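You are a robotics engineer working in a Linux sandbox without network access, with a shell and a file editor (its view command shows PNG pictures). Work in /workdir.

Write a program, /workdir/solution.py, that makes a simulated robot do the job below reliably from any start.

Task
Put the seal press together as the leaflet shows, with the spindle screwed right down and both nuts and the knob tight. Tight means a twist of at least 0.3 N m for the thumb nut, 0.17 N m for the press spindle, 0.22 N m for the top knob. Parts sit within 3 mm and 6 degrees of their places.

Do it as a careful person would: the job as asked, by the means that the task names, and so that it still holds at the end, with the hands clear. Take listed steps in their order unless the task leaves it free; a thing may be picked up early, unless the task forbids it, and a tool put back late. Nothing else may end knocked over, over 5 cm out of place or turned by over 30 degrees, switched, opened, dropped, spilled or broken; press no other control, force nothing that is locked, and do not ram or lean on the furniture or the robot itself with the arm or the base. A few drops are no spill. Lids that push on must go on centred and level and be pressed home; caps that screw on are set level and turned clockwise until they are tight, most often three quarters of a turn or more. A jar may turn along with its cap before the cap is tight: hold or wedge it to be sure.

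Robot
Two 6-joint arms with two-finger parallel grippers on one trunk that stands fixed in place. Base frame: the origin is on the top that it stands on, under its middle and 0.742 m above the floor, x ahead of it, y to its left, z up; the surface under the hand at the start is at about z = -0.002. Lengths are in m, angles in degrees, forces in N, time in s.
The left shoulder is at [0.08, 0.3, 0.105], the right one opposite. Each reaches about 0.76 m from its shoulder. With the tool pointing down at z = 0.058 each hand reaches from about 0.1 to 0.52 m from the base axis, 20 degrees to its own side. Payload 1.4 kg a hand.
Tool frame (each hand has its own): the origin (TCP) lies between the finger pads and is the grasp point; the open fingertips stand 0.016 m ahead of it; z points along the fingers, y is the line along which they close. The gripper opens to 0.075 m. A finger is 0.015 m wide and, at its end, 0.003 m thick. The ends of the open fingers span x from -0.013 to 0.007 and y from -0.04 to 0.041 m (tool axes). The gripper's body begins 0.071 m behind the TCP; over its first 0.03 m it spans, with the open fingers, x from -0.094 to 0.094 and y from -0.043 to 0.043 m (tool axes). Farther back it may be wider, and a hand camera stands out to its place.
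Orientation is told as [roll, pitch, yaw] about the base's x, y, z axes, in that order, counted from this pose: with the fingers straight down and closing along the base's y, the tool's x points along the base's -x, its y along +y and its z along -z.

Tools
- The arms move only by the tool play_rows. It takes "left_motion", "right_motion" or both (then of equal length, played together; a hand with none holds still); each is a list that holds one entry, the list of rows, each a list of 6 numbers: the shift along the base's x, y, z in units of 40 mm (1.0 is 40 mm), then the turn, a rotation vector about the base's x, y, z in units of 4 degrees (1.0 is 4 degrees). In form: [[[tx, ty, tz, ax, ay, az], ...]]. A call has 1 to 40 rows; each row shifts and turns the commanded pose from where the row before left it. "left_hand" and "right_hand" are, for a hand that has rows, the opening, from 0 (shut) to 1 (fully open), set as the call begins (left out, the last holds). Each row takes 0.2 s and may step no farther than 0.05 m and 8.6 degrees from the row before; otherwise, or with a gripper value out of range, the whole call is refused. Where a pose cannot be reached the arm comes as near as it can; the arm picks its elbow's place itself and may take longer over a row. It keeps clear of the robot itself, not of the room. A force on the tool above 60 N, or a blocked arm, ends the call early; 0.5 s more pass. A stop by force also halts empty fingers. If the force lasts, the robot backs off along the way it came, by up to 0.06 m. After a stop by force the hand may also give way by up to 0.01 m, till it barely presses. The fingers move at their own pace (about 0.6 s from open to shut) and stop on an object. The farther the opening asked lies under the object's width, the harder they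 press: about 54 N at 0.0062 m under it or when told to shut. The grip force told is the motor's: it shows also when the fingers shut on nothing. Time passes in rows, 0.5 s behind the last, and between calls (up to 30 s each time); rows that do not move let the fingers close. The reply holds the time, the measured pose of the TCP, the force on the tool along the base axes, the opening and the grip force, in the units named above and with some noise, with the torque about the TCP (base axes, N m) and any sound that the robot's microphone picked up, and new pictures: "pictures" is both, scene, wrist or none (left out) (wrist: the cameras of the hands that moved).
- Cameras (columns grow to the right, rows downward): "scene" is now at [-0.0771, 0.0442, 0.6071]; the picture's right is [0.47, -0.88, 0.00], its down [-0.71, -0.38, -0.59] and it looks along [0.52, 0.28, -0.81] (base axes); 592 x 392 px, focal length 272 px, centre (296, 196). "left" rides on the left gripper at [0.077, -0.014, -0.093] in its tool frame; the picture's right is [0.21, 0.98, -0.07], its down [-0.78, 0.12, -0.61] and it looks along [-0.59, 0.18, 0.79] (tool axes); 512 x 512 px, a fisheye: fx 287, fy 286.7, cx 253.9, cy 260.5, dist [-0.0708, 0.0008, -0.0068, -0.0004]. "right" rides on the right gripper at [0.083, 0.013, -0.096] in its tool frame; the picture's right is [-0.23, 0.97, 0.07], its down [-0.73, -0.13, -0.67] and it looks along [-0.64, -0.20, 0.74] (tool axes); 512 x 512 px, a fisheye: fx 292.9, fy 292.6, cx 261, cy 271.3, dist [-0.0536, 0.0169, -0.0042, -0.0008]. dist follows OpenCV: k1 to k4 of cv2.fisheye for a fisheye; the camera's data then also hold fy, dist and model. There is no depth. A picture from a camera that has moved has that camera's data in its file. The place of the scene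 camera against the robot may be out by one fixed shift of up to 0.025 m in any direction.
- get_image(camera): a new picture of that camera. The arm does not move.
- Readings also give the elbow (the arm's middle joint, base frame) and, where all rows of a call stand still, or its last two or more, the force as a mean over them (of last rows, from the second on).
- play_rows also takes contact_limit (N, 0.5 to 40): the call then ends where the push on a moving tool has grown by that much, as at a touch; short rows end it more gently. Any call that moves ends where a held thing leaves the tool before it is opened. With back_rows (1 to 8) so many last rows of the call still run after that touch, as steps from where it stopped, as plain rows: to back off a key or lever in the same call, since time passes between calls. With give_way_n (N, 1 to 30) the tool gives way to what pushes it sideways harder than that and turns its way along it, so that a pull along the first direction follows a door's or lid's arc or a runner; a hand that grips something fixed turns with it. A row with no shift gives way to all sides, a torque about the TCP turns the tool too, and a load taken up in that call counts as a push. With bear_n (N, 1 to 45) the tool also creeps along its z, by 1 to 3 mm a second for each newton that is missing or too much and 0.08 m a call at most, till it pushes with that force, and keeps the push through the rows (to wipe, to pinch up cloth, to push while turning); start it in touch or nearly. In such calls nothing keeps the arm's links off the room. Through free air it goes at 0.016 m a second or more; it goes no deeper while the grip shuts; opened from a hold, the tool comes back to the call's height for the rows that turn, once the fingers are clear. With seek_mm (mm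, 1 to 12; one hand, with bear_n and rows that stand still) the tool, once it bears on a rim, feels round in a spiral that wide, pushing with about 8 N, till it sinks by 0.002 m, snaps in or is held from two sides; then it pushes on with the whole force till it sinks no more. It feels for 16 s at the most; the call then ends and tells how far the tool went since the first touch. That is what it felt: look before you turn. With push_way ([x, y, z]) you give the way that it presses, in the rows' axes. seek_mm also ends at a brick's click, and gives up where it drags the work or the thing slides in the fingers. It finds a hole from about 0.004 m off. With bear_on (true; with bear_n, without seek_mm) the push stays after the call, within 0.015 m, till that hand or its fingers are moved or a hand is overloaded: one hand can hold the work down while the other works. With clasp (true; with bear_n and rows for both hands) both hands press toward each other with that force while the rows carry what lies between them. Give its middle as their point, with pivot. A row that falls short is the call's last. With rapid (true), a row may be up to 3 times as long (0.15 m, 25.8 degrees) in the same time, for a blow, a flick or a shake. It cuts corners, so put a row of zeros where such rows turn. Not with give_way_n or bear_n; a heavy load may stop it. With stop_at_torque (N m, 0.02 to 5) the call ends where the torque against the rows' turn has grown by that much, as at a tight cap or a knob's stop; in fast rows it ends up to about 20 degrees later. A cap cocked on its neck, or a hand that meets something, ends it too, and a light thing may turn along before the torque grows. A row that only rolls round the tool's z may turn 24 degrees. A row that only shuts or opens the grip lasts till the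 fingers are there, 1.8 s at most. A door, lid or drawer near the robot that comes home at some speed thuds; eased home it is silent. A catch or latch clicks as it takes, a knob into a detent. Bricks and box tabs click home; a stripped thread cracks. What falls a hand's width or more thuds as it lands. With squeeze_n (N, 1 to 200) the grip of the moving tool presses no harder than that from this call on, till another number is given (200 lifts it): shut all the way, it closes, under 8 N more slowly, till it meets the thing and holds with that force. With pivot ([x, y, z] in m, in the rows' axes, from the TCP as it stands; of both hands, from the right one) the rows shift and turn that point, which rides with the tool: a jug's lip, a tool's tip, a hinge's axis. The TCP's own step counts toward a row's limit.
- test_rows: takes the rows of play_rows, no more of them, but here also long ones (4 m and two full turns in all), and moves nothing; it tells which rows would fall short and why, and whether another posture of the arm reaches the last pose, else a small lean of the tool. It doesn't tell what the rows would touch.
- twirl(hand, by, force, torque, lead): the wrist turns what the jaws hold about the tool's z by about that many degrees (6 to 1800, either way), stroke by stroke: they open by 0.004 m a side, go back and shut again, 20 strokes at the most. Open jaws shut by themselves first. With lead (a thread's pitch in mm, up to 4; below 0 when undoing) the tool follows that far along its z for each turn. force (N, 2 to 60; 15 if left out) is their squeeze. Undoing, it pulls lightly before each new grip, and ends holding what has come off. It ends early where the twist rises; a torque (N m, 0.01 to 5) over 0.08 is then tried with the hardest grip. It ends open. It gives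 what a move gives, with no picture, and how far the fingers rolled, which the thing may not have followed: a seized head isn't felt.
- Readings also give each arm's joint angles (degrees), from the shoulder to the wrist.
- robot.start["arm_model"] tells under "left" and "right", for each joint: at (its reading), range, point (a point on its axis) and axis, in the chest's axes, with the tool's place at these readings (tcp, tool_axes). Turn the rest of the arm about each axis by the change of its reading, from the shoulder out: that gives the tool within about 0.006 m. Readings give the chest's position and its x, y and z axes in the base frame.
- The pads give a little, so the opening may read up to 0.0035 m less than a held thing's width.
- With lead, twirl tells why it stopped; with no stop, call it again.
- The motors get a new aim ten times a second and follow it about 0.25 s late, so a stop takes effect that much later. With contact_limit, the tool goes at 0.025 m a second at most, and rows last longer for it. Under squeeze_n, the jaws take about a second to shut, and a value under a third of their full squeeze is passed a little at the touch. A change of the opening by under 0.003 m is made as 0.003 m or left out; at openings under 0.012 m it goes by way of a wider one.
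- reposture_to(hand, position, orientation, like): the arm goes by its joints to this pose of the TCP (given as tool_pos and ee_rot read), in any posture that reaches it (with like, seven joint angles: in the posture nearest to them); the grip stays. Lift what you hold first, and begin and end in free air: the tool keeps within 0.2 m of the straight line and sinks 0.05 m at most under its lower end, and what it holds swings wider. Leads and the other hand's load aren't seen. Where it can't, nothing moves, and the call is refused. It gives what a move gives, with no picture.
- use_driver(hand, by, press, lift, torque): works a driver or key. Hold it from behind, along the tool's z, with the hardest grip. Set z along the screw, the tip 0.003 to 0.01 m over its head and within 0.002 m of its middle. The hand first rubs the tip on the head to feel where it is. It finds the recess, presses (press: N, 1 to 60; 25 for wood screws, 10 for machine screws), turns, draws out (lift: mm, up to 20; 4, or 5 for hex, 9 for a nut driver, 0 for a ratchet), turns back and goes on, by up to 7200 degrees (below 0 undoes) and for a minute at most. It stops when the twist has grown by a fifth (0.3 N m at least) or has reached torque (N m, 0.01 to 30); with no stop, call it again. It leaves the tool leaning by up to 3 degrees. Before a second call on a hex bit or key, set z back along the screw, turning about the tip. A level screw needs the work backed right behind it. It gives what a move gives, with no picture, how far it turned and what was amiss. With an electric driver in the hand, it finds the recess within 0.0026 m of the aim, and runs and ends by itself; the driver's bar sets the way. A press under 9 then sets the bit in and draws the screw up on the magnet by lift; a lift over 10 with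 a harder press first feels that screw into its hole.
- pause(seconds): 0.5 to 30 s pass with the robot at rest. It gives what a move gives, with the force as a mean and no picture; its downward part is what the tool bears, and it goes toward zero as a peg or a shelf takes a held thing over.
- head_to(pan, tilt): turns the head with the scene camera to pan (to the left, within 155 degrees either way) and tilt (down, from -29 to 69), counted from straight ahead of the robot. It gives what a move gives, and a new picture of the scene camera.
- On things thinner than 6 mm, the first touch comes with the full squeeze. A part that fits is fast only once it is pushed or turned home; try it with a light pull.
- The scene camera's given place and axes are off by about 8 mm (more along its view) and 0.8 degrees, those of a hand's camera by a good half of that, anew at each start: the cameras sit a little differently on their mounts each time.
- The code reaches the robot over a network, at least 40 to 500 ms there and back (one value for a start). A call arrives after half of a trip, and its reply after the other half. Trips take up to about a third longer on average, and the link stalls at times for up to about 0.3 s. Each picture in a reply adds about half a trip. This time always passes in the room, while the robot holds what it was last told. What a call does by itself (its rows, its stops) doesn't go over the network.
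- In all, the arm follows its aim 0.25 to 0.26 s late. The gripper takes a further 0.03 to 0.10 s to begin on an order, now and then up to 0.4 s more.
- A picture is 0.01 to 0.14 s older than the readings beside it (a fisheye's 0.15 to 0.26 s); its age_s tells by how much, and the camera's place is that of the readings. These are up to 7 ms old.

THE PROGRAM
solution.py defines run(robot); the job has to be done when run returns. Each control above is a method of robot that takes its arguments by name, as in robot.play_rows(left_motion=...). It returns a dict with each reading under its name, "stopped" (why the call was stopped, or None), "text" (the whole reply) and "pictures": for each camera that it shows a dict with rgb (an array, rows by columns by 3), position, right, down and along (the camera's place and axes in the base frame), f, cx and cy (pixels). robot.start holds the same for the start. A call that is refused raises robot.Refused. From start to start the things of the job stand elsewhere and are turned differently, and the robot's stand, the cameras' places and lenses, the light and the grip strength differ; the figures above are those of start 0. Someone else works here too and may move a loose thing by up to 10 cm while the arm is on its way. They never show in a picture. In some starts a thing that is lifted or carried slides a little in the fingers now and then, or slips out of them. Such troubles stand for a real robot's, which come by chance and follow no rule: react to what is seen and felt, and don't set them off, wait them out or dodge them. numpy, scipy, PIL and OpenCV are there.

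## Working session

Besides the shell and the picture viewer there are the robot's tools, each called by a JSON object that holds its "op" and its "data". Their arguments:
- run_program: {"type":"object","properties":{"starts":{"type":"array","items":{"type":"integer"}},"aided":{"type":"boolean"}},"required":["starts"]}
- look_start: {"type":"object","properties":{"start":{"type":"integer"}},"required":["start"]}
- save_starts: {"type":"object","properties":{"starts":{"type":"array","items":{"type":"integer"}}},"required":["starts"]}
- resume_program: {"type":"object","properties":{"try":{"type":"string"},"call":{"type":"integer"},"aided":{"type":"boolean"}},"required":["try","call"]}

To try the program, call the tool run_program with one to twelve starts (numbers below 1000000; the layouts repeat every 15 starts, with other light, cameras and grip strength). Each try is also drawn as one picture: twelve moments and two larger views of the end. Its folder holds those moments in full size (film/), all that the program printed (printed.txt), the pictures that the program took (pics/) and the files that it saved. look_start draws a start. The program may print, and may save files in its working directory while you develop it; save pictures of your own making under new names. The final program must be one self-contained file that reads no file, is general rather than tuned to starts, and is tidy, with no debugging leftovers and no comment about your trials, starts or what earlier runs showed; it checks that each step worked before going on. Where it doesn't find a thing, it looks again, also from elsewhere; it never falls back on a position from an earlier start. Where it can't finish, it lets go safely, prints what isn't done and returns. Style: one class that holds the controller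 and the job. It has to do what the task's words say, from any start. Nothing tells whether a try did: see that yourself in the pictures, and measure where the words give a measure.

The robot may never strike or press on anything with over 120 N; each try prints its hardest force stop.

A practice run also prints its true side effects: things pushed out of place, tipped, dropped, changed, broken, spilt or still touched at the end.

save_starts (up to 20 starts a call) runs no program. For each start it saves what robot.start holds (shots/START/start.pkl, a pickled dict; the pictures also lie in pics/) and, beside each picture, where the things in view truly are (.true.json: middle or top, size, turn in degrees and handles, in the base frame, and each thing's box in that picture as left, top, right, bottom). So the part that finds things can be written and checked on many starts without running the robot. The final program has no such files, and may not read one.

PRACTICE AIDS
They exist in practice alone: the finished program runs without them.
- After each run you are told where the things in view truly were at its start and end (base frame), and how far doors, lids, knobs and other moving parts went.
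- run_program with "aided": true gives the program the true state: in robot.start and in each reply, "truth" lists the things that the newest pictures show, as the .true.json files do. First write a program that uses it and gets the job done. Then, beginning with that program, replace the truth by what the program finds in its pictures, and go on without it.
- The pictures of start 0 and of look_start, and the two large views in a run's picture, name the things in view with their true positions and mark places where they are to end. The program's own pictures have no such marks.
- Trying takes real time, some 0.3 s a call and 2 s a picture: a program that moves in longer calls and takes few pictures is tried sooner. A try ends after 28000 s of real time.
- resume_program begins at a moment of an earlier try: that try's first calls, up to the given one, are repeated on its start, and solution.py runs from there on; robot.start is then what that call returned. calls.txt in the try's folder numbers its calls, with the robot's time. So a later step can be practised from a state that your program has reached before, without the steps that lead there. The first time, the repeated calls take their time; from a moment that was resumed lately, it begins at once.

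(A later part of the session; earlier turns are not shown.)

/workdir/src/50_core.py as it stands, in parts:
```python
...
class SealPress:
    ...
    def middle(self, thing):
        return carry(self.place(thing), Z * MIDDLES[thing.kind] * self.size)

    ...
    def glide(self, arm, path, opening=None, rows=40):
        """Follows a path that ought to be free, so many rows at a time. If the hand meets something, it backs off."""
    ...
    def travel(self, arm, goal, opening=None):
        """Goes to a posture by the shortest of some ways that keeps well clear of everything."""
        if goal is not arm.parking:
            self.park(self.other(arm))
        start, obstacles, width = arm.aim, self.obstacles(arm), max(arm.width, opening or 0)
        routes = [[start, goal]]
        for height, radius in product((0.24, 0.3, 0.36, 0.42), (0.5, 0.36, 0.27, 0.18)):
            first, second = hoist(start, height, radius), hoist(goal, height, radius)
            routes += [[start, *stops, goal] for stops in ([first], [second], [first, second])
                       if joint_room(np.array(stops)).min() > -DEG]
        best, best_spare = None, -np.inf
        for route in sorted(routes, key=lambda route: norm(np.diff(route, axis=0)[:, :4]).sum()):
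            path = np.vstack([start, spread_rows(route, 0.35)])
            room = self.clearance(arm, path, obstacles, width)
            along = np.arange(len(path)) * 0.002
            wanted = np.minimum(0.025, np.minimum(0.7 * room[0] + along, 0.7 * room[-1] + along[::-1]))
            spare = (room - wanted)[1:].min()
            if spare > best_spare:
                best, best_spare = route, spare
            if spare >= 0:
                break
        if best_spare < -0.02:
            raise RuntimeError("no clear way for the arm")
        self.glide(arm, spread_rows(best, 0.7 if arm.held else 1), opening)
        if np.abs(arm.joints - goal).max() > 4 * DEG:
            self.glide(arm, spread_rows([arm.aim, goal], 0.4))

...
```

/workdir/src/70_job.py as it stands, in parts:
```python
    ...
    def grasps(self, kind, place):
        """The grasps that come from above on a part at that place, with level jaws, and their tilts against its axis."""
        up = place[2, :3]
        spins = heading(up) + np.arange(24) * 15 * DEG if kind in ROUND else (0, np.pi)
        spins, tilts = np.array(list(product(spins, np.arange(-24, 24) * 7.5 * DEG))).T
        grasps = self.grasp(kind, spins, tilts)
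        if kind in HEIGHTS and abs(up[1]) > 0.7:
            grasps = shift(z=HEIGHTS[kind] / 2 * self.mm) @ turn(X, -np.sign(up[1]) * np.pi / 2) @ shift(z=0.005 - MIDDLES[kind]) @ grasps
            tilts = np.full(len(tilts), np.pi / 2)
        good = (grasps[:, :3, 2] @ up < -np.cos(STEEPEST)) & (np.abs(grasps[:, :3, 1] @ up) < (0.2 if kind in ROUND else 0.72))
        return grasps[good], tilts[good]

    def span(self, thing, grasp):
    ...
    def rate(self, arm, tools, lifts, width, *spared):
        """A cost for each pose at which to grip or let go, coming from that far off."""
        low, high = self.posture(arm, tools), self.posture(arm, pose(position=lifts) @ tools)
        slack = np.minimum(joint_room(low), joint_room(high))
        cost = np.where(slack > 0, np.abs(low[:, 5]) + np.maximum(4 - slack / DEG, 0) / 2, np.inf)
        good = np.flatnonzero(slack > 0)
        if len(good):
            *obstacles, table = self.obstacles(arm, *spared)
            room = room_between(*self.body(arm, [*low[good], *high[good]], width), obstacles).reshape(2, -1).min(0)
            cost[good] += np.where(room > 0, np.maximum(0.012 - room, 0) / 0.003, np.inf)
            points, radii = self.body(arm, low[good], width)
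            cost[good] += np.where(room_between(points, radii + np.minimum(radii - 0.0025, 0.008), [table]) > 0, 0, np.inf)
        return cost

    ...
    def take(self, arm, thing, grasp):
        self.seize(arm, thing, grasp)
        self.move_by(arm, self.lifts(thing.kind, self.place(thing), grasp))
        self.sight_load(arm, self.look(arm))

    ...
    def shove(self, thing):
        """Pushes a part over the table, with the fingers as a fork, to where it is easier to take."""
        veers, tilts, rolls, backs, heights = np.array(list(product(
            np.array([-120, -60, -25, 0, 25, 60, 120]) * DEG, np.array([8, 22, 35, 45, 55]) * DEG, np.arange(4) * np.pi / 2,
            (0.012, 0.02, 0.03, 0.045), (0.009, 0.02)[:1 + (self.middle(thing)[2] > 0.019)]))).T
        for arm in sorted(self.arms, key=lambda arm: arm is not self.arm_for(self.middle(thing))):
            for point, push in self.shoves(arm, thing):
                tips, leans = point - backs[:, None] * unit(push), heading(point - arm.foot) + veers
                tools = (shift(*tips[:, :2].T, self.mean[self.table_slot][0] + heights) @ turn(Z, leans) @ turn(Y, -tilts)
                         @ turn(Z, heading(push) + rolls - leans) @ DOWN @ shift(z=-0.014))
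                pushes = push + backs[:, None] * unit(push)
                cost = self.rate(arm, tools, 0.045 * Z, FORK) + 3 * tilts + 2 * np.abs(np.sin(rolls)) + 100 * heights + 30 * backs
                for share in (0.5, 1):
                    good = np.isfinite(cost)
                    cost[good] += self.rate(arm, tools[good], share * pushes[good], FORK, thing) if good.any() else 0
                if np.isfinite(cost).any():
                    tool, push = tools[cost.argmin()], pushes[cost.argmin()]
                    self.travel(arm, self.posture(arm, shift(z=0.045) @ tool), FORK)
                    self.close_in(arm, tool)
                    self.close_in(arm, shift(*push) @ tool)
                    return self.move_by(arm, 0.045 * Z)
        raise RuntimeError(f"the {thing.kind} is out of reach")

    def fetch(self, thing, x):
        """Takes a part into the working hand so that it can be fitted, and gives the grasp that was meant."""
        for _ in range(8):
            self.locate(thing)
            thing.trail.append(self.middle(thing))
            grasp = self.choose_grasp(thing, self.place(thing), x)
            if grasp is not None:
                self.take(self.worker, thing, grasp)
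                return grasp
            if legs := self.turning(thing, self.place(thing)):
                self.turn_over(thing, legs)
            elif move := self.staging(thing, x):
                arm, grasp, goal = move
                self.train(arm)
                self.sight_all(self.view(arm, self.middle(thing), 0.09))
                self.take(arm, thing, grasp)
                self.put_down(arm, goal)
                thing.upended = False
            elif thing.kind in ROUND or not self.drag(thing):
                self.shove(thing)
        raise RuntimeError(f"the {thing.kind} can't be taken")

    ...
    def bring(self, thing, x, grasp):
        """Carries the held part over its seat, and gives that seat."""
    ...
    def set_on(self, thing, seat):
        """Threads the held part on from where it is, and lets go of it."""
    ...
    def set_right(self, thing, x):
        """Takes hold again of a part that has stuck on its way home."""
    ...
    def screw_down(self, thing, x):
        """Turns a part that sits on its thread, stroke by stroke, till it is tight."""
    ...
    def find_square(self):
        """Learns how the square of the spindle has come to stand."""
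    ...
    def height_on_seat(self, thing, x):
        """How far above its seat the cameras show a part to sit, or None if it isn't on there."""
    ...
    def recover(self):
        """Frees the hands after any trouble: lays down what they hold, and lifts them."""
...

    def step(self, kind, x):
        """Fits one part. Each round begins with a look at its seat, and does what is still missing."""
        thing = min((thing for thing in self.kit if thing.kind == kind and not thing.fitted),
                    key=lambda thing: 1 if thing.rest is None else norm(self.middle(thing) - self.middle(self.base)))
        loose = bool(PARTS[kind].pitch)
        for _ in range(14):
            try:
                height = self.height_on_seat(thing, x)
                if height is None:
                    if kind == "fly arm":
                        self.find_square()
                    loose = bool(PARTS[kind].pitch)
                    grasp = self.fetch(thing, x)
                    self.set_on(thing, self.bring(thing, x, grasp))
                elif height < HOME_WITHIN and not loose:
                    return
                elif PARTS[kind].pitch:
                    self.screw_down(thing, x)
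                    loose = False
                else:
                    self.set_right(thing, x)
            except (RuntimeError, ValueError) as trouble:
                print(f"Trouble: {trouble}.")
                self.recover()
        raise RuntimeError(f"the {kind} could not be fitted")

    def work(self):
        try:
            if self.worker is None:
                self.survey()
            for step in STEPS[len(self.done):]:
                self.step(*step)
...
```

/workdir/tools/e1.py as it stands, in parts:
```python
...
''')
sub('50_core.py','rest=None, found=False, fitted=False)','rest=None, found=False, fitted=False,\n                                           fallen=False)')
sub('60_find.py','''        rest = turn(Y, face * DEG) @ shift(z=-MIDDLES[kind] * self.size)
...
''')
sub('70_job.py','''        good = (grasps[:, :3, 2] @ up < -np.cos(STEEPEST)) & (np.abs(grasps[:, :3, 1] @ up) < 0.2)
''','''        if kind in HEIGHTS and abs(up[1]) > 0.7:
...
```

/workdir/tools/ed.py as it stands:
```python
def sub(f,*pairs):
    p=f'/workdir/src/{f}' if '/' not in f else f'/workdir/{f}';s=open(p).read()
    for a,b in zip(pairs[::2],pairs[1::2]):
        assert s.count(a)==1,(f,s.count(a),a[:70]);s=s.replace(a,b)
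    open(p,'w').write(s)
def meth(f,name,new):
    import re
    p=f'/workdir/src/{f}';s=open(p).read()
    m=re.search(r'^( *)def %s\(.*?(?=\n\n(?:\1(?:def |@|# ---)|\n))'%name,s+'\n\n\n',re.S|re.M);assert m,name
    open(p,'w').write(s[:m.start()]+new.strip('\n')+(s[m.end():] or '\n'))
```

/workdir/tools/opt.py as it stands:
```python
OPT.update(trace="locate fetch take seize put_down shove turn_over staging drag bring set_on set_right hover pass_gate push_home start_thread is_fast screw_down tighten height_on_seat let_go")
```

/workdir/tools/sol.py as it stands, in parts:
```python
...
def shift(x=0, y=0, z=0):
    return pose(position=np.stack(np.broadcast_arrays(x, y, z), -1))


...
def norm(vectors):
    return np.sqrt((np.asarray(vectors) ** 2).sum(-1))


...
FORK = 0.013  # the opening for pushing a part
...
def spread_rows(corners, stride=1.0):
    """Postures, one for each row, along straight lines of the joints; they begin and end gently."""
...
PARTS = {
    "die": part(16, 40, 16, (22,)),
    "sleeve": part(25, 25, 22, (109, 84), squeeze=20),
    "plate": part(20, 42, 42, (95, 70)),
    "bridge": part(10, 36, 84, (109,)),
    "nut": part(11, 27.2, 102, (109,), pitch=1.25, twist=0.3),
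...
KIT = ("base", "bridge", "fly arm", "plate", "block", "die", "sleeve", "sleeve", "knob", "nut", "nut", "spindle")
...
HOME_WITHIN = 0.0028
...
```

View /workdir/tmp/a.png

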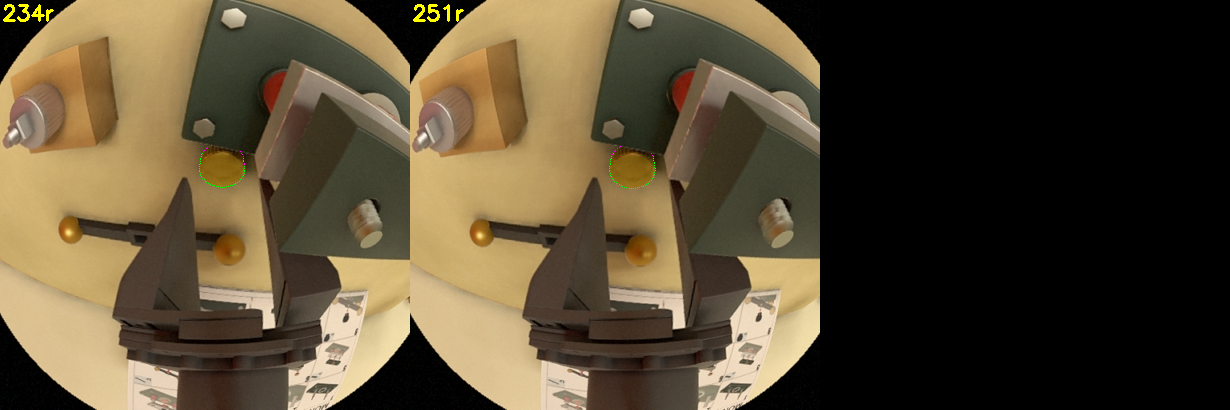

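```bash
cd /workdir/tools && python3 - <<'E'
from ed import *
sub('70_job.py', 'cost[good] += np.where(room > 0, np.maximum(0.012 - room, 0) / 0.003, np.inf)', 'cost[good] += np.interp(room, (0, 0.003, 0.012), (9, 3, 0), left=np.inf)',
'''                for share in (0.5, 1):
                    good = np.isfinite(cost)
                    cost[good] += self.rate(arm, tools[good], share * pushes[good], FORK, thing) if good.any() else 0
''','''                for share in (0.35, 0.7, 1):
                    if (good := np.isfinite(cost)).any():
                        cost[good] += self.rate(arm, (shift(*share * pushes.T) @ tools)[good], 0.045 * Z * (share == 1), FORK, thing)
''',
'''    def fetch(self, thing, x):
        """Takes a part into the working hand so that it can be fitted, and gives the grasp that was meant."""
''','''    def make_ready(self, thing, x):
        """Gets a part to lie so that the working hand can take it and fit it, and gives the grasp for that."""
''',
'''                self.take(self.worker, thing, grasp)
                return grasp
''','''                return grasp
''')
meth('70_job.py','step','''    def step(self, kind, x):
        """Fits the nearest loose part of that kind."""
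        self.fit(min((thing for thing in self.kit if thing.kind == kind and not thing.fitted),
                     key=lambda thing: 1 if thing.rest is None else norm(self.middle(thing) - self.middle(self.base))), x)

    def fit(self, thing, x):
        """Gets a part home. Each round begins with a look at its seat, and does what is still missing."""
        threaded = loose = PARTS[thing.kind].pitch > 0
        for _ in range(14):
            try:
                height = self.height_on_seat(thing, x)
                if height is None:
                    grasp, loose = self.make_ready(thing, x), threaded
                    if thing.kind == "fly arm":
                        self.find_square()
                    elif thing.kind == "knob" and len(thing.trail) > 1:  # the fly arm lies loose while the hand works near it
                        self.fit(self.kit[KIT.index("fly arm")], 0)
                    self.take(self.worker, thing, grasp)
                    self.set_on(thing, self.bring(thing, x, grasp))
                elif height < HOME_WITHIN and not loose:
                    return
                elif threaded:
                    self.screw_down(thing, x)
                    loose = False
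                else:
                    self.set_right(thing, x)
            except (RuntimeError, ValueError) as trouble:
                print(f"Trouble: {trouble}.")
                self.recover()
        raise RuntimeError(f"the {thing.kind} could not be fitted")
''')
sub('50_core.py', '''        self.glide(arm, spread_rows(best, 0.7 if arm.held else 1), opening)
''','''        stride, rows = (0.25, 2) if best_spare < 0 or min(room[[0, -1]]) < 0.004 else (0.7 if arm.held else 1, 40)
        self.glide(arm, spread_rows(best, stride), opening, rows)
''')
E
sed -i 's/locate fetch/locate make_ready/' opt.py opt_base.py; grep -n "fetch" *.py *.sh | grep -v "^sol.py" | cut -c1-160; cd .. && ./build.sh; cat tools/mc.sh
```

```text
mc.py:1:# Monte-Carlo test of the fetch planner with ideal actions:  mc.py seed count [kinds]
mc.py:33:    try:j.fetch(t,x);r='ok'
opt_exp.py:1:OPT.update(trace="locate fetch take seize put_down shove turn_over staging drag bring set_on set_right hover pass_gate push_home start_thread is_fa
opt_exp.py:10:        j.fetch(t, 0)
opt_exp.py:28:        j.fetch(b, 0)
opt_exp.py:40:    attempt(lambda: j.fetch(f, 0))
sl.sh:3:./lg.sh $1 $2 $3 "see |fingers|hover|gate|off \[|table \[|< locate|seize|let_go|< fetch${4:+|$4}" 260 | sed 's/ w [0-9.]* F \[[^]]*\] M \[[^]]*\]//; s/ 
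export OMP_NUM_THREADS=1 OPENBLAS_NUM_THREADS=1; (timeout 500 python3 mc.py 0 $1 "$2" > ../tmp/mc0.txt 2>&1 &  timeout 500 python3 mc.py 1000 $1 "$2" > ../tmp/mc1.txt 2>&1; wait); cat ../tmp/mc[01].txt | cut -c1-4 | sort | uniq -c; cat ../tmp/mc[01].txt | grep -v "^ok" | tr -s ' ' | cut -c10-${3:-200} | head -${4:-12}
```

```bash
cd /workdir/tools && grep -c "def make_ready" ../src/70_job.py && grep -n "stride, rows" ../src/50_core.py | cut -c1-80; sed -i 's/j\.fetch(t,x)/j.make_ready(t,x)/' mc.py; sed -i 's/< fetch/< make_ready/' sl.sh; cat mc.py; MOVED=1 ./mc.sh 40 "knob nut spindle" 200 10
```

```text
1
356:        stride, rows = (0.25, 2) if best_spare < 0 or min(room[[0, -1]]) < 0
# Monte-Carlo test of the fetch planner with ideal actions:  mc.py seed count [kinds]
from sol import *
import copy
class Done(Exception):pass
class Ideal(SealPress):
    def locate(s,t):pass
    def train(s,a):pass
    def sight_all(s,*a):pass
    def view(s,*a,**k):pass
    def take(s,arm,t,g):s.acts.append(f"take {arm.hand[0]} {np.arccos(-(s.place(t)@g)[2,2].clip(-1,1))/DEG:.0f}/{np.arccos(-g[2,2].clip(-1,1))/DEG:.0f}");s.t=t
    def put_down(s,arm,goal):s.expect(s.t,goal,np.ones(6));s.acts.append(f"put {(s.middle(s.t)[:2]/MM).round()}")
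    def travel(s,*a):pass
    def move_by(s,*a):pass
    def close_in(s,arm,T,*a):s.sl.append(T)
    def turn_over(s,t,legs):
        s.acts.append(f"turn {len(legs[0])}");s.expect(t,s.resting(t.kind,0,s.middle(t)[None],heading(s.place(t)[:,0]))[0],np.ones(6))
    def grip(s,*a):pass
    def drag(s,t):
        s.sl=[]
        if super().drag(t):s.acts.append(f'drag {(s.middle(t)[:2]/MM).round()}');return True
    def shoves(s,arm,t):
        for o in super().shoves(arm,t):s.o=o;yield o
    def shove(s,t):
        s.sl=[];super().shove(t);point,push=s.o;p=s.place(t)
        end=0 if t.kind in ROUND or abs(unit(push)@p[:3,0])>.5 else round((point-s.middle(t))@p[:3,0]/.045)
        st=norm(push)/(1+abs(end));s.expect(t,shift(*st*unit(push))@p@turn(Z,st*end*(unit(push)@p[:3,1])/.045),np.ones(6))
        s.acts.append(f"shove {(push[:2]/MM).round()} e{end} tilt {np.arccos(-s.sl[0][2,2])/DEG:.0f} {'fork' if abs(s.sl[0][:3,1]@unit(push))<.4 else 'flat'}")
def state(f):
    j=Ideal.__new__(Ideal);j.__dict__.update(pickle.load(open(f,'rb'))[1]);j.acts=[];[(t.__dict__.setdefault('fallen',False),t.__dict__.setdefault('trail',[]),t.__dict__.setdefault('upended',False)) for t in j.kit];return j
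def go(j,t,x,label):
    t0=time.process_time()
    m=j.middle(t);head=f"{label} {t.kind} face {np.arccos(j.place(t)[2,2].clip(-1,1))/DEG:.0f} at {(m[:2]/MM).round()} b {(carry(inverse(j.place(j.base)),m)[:2]/MM).round()} r {min(norm((m-a.foot)[:2]) for a in j.arms):.2f}"
    try:j.make_ready(t,x);r='ok'
    except RuntimeError as e:r='FAIL '+str(e)
    print(r,head,'|',', '.join(j.acts),f'{time.process_time()-t0:.0f}s',flush=True)
def case(seed,kinds):
    R=np.random.default_rng(seed)
    kind=R.choice(kinds);f=R.choice(sorted(glob.glob(f'../runs/01[89]_start*/mark_*_{kind.replace(" ","")}.pkl')));j=state(f)
    kind,x=STEPS[len(j.done)];t=[t for t in j.kit if t.kind==kind and not t.fitted][0]
    face=90 if kind=='spindle' else R.choice(FACES[kind][1:] if os.environ.get('ODD') else [0,0,*FACES[kind]])
    while True:
        near=R.random()<.5
        p=carry(j.place(j.base),[R.uniform(-1,1)*(.16 if near else .45),R.uniform(-1,1)*(.09 if near else .21),0])
        P=j.resting(kind,face,p[None],R.uniform(0,7))[0]
        if os.environ.get('MOVED'):
            if t.rest is None:return case(seed+100000,kinds)
            p=j.middle(t)+(turn(Z,R.uniform(0,7))[:3,0])*R.choice([0,.06,.08,.1,.1]);P=j.resting(kind,FACES[kind][0],p[None],heading(j.place(t)[:,0])+R.uniform(-.5,.5))[0]
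        rim=np.vstack([q.points[::4] for q in SHAPES[kind]])*j.size
        if j.within(p[None],.76 if os.environ.get('MOVED') else .69)[0] and p[0]>.06 and (np.abs(carry(inverse(j.place(j.base)),p)[:2])>[.12,.05]).any() and room_between(carry(P,rim)[None],0,j.obstacles(j.worker,t)[:-1])[0]>.001:break
    j.expect(t,P,np.ones(6));return j,t,x,f"#{seed} {f.split('/')[2][-2:]}"
if __name__=='__main__':
    if sys.argv[1].endswith('pkl'):
        for f in sys.argv[1:]:
            j=state(f);kind,x=STEPS[len(j.done)]
            for t in j.kit:
                if t.kind==kind and not t.fitted:j.acts=[];go(j,t,x,f[-30:])
    else:
        for seed in range(int(sys.argv[1]),int(sys.argv[1])+int(sys.argv[2])):go(*case(seed,sys.argv[3].split(',') if len(sys.argv)>3 and sys.argv[3] else list(PARTS)))
      8     
      6   Fi
      2 Trac
      2 Valu
 (most recent call last):
orkdir/tools/mc.py", line 58, in <module>
 in range(int(sys.argv[1]),int(sys.argv[1])+int(sys.argv[2])):go(*case(seed,sys.argv[3].split(',') if len(sys.argv)>3 and sys.argv[3] else list(PARTS)))
^^^^^^^^^^^^^^^^^^^^^^^^^^^^^^^^^^^^^^^^^^^^^^^^^^^^^^^^^^^^^^^^^^^^^^^^^^^^^
orkdir/tools/mc.py", line 38, in case
hoice(kinds);f=R.choice(sorted(glob.glob(f'../runs/01[89]_start*/mark_*_{kind.replace(" ","")}.pkl')));j=state(f)
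^^^^^^^^^^^^^^^^^^^^^^^^^^^^^^^^^^^^^^^^^^^^^^^^^^^^^^^^^^^^^^^^^^^^^^^^^^^^^^^
mpy/random/_generator.pyx", line 869, in numpy.random._generator.Generator.choice
r: a cannot be empty unless no samples are taken
 (most recent call last):
```

```bash
cd /workdir && ls && wc -l src/*.py && cat build.sh && cat tools/mc.sh
```

```text
build.sh
pics
runs
shots
solution.py
src
start0
tmp
tools
   126 src/10_geometry.py
    83 src/20_shapes.py
   127 src/30_fit.py
    75 src/35_detect.py
   109 src/40_arm.py
    43 src/45_parts.py
   373 src/50_core.py
   206 src/60_find.py
   675 src/70_job.py
  1817 total
#!/bin/bash
# build.sh [final]
cd /workdir
cat src/*.py > tmp/final.py
cat tmp/final.py tools/dev.py > tools/sol.py
if [ "$1" = final ]; then cp tmp/final.py solution.py; else cp tools/sol.py solution.py; fi
cd tools && python3 -c "import sol"
export OMP_NUM_THREADS=1 OPENBLAS_NUM_THREADS=1; (timeout 500 python3 mc.py 0 $1 "$2" > ../tmp/mc0.txt 2>&1 &  timeout 500 python3 mc.py 1000 $1 "$2" > ../tmp/mc1.txt 2>&1; wait); cat ../tmp/mc[01].txt | cut -c1-4 | sort | uniq -c; cat ../tmp/mc[01].txt | grep -v "^ok" | tr -s ' ' | cut -c10-${3:-200} | head -${4:-12}
```

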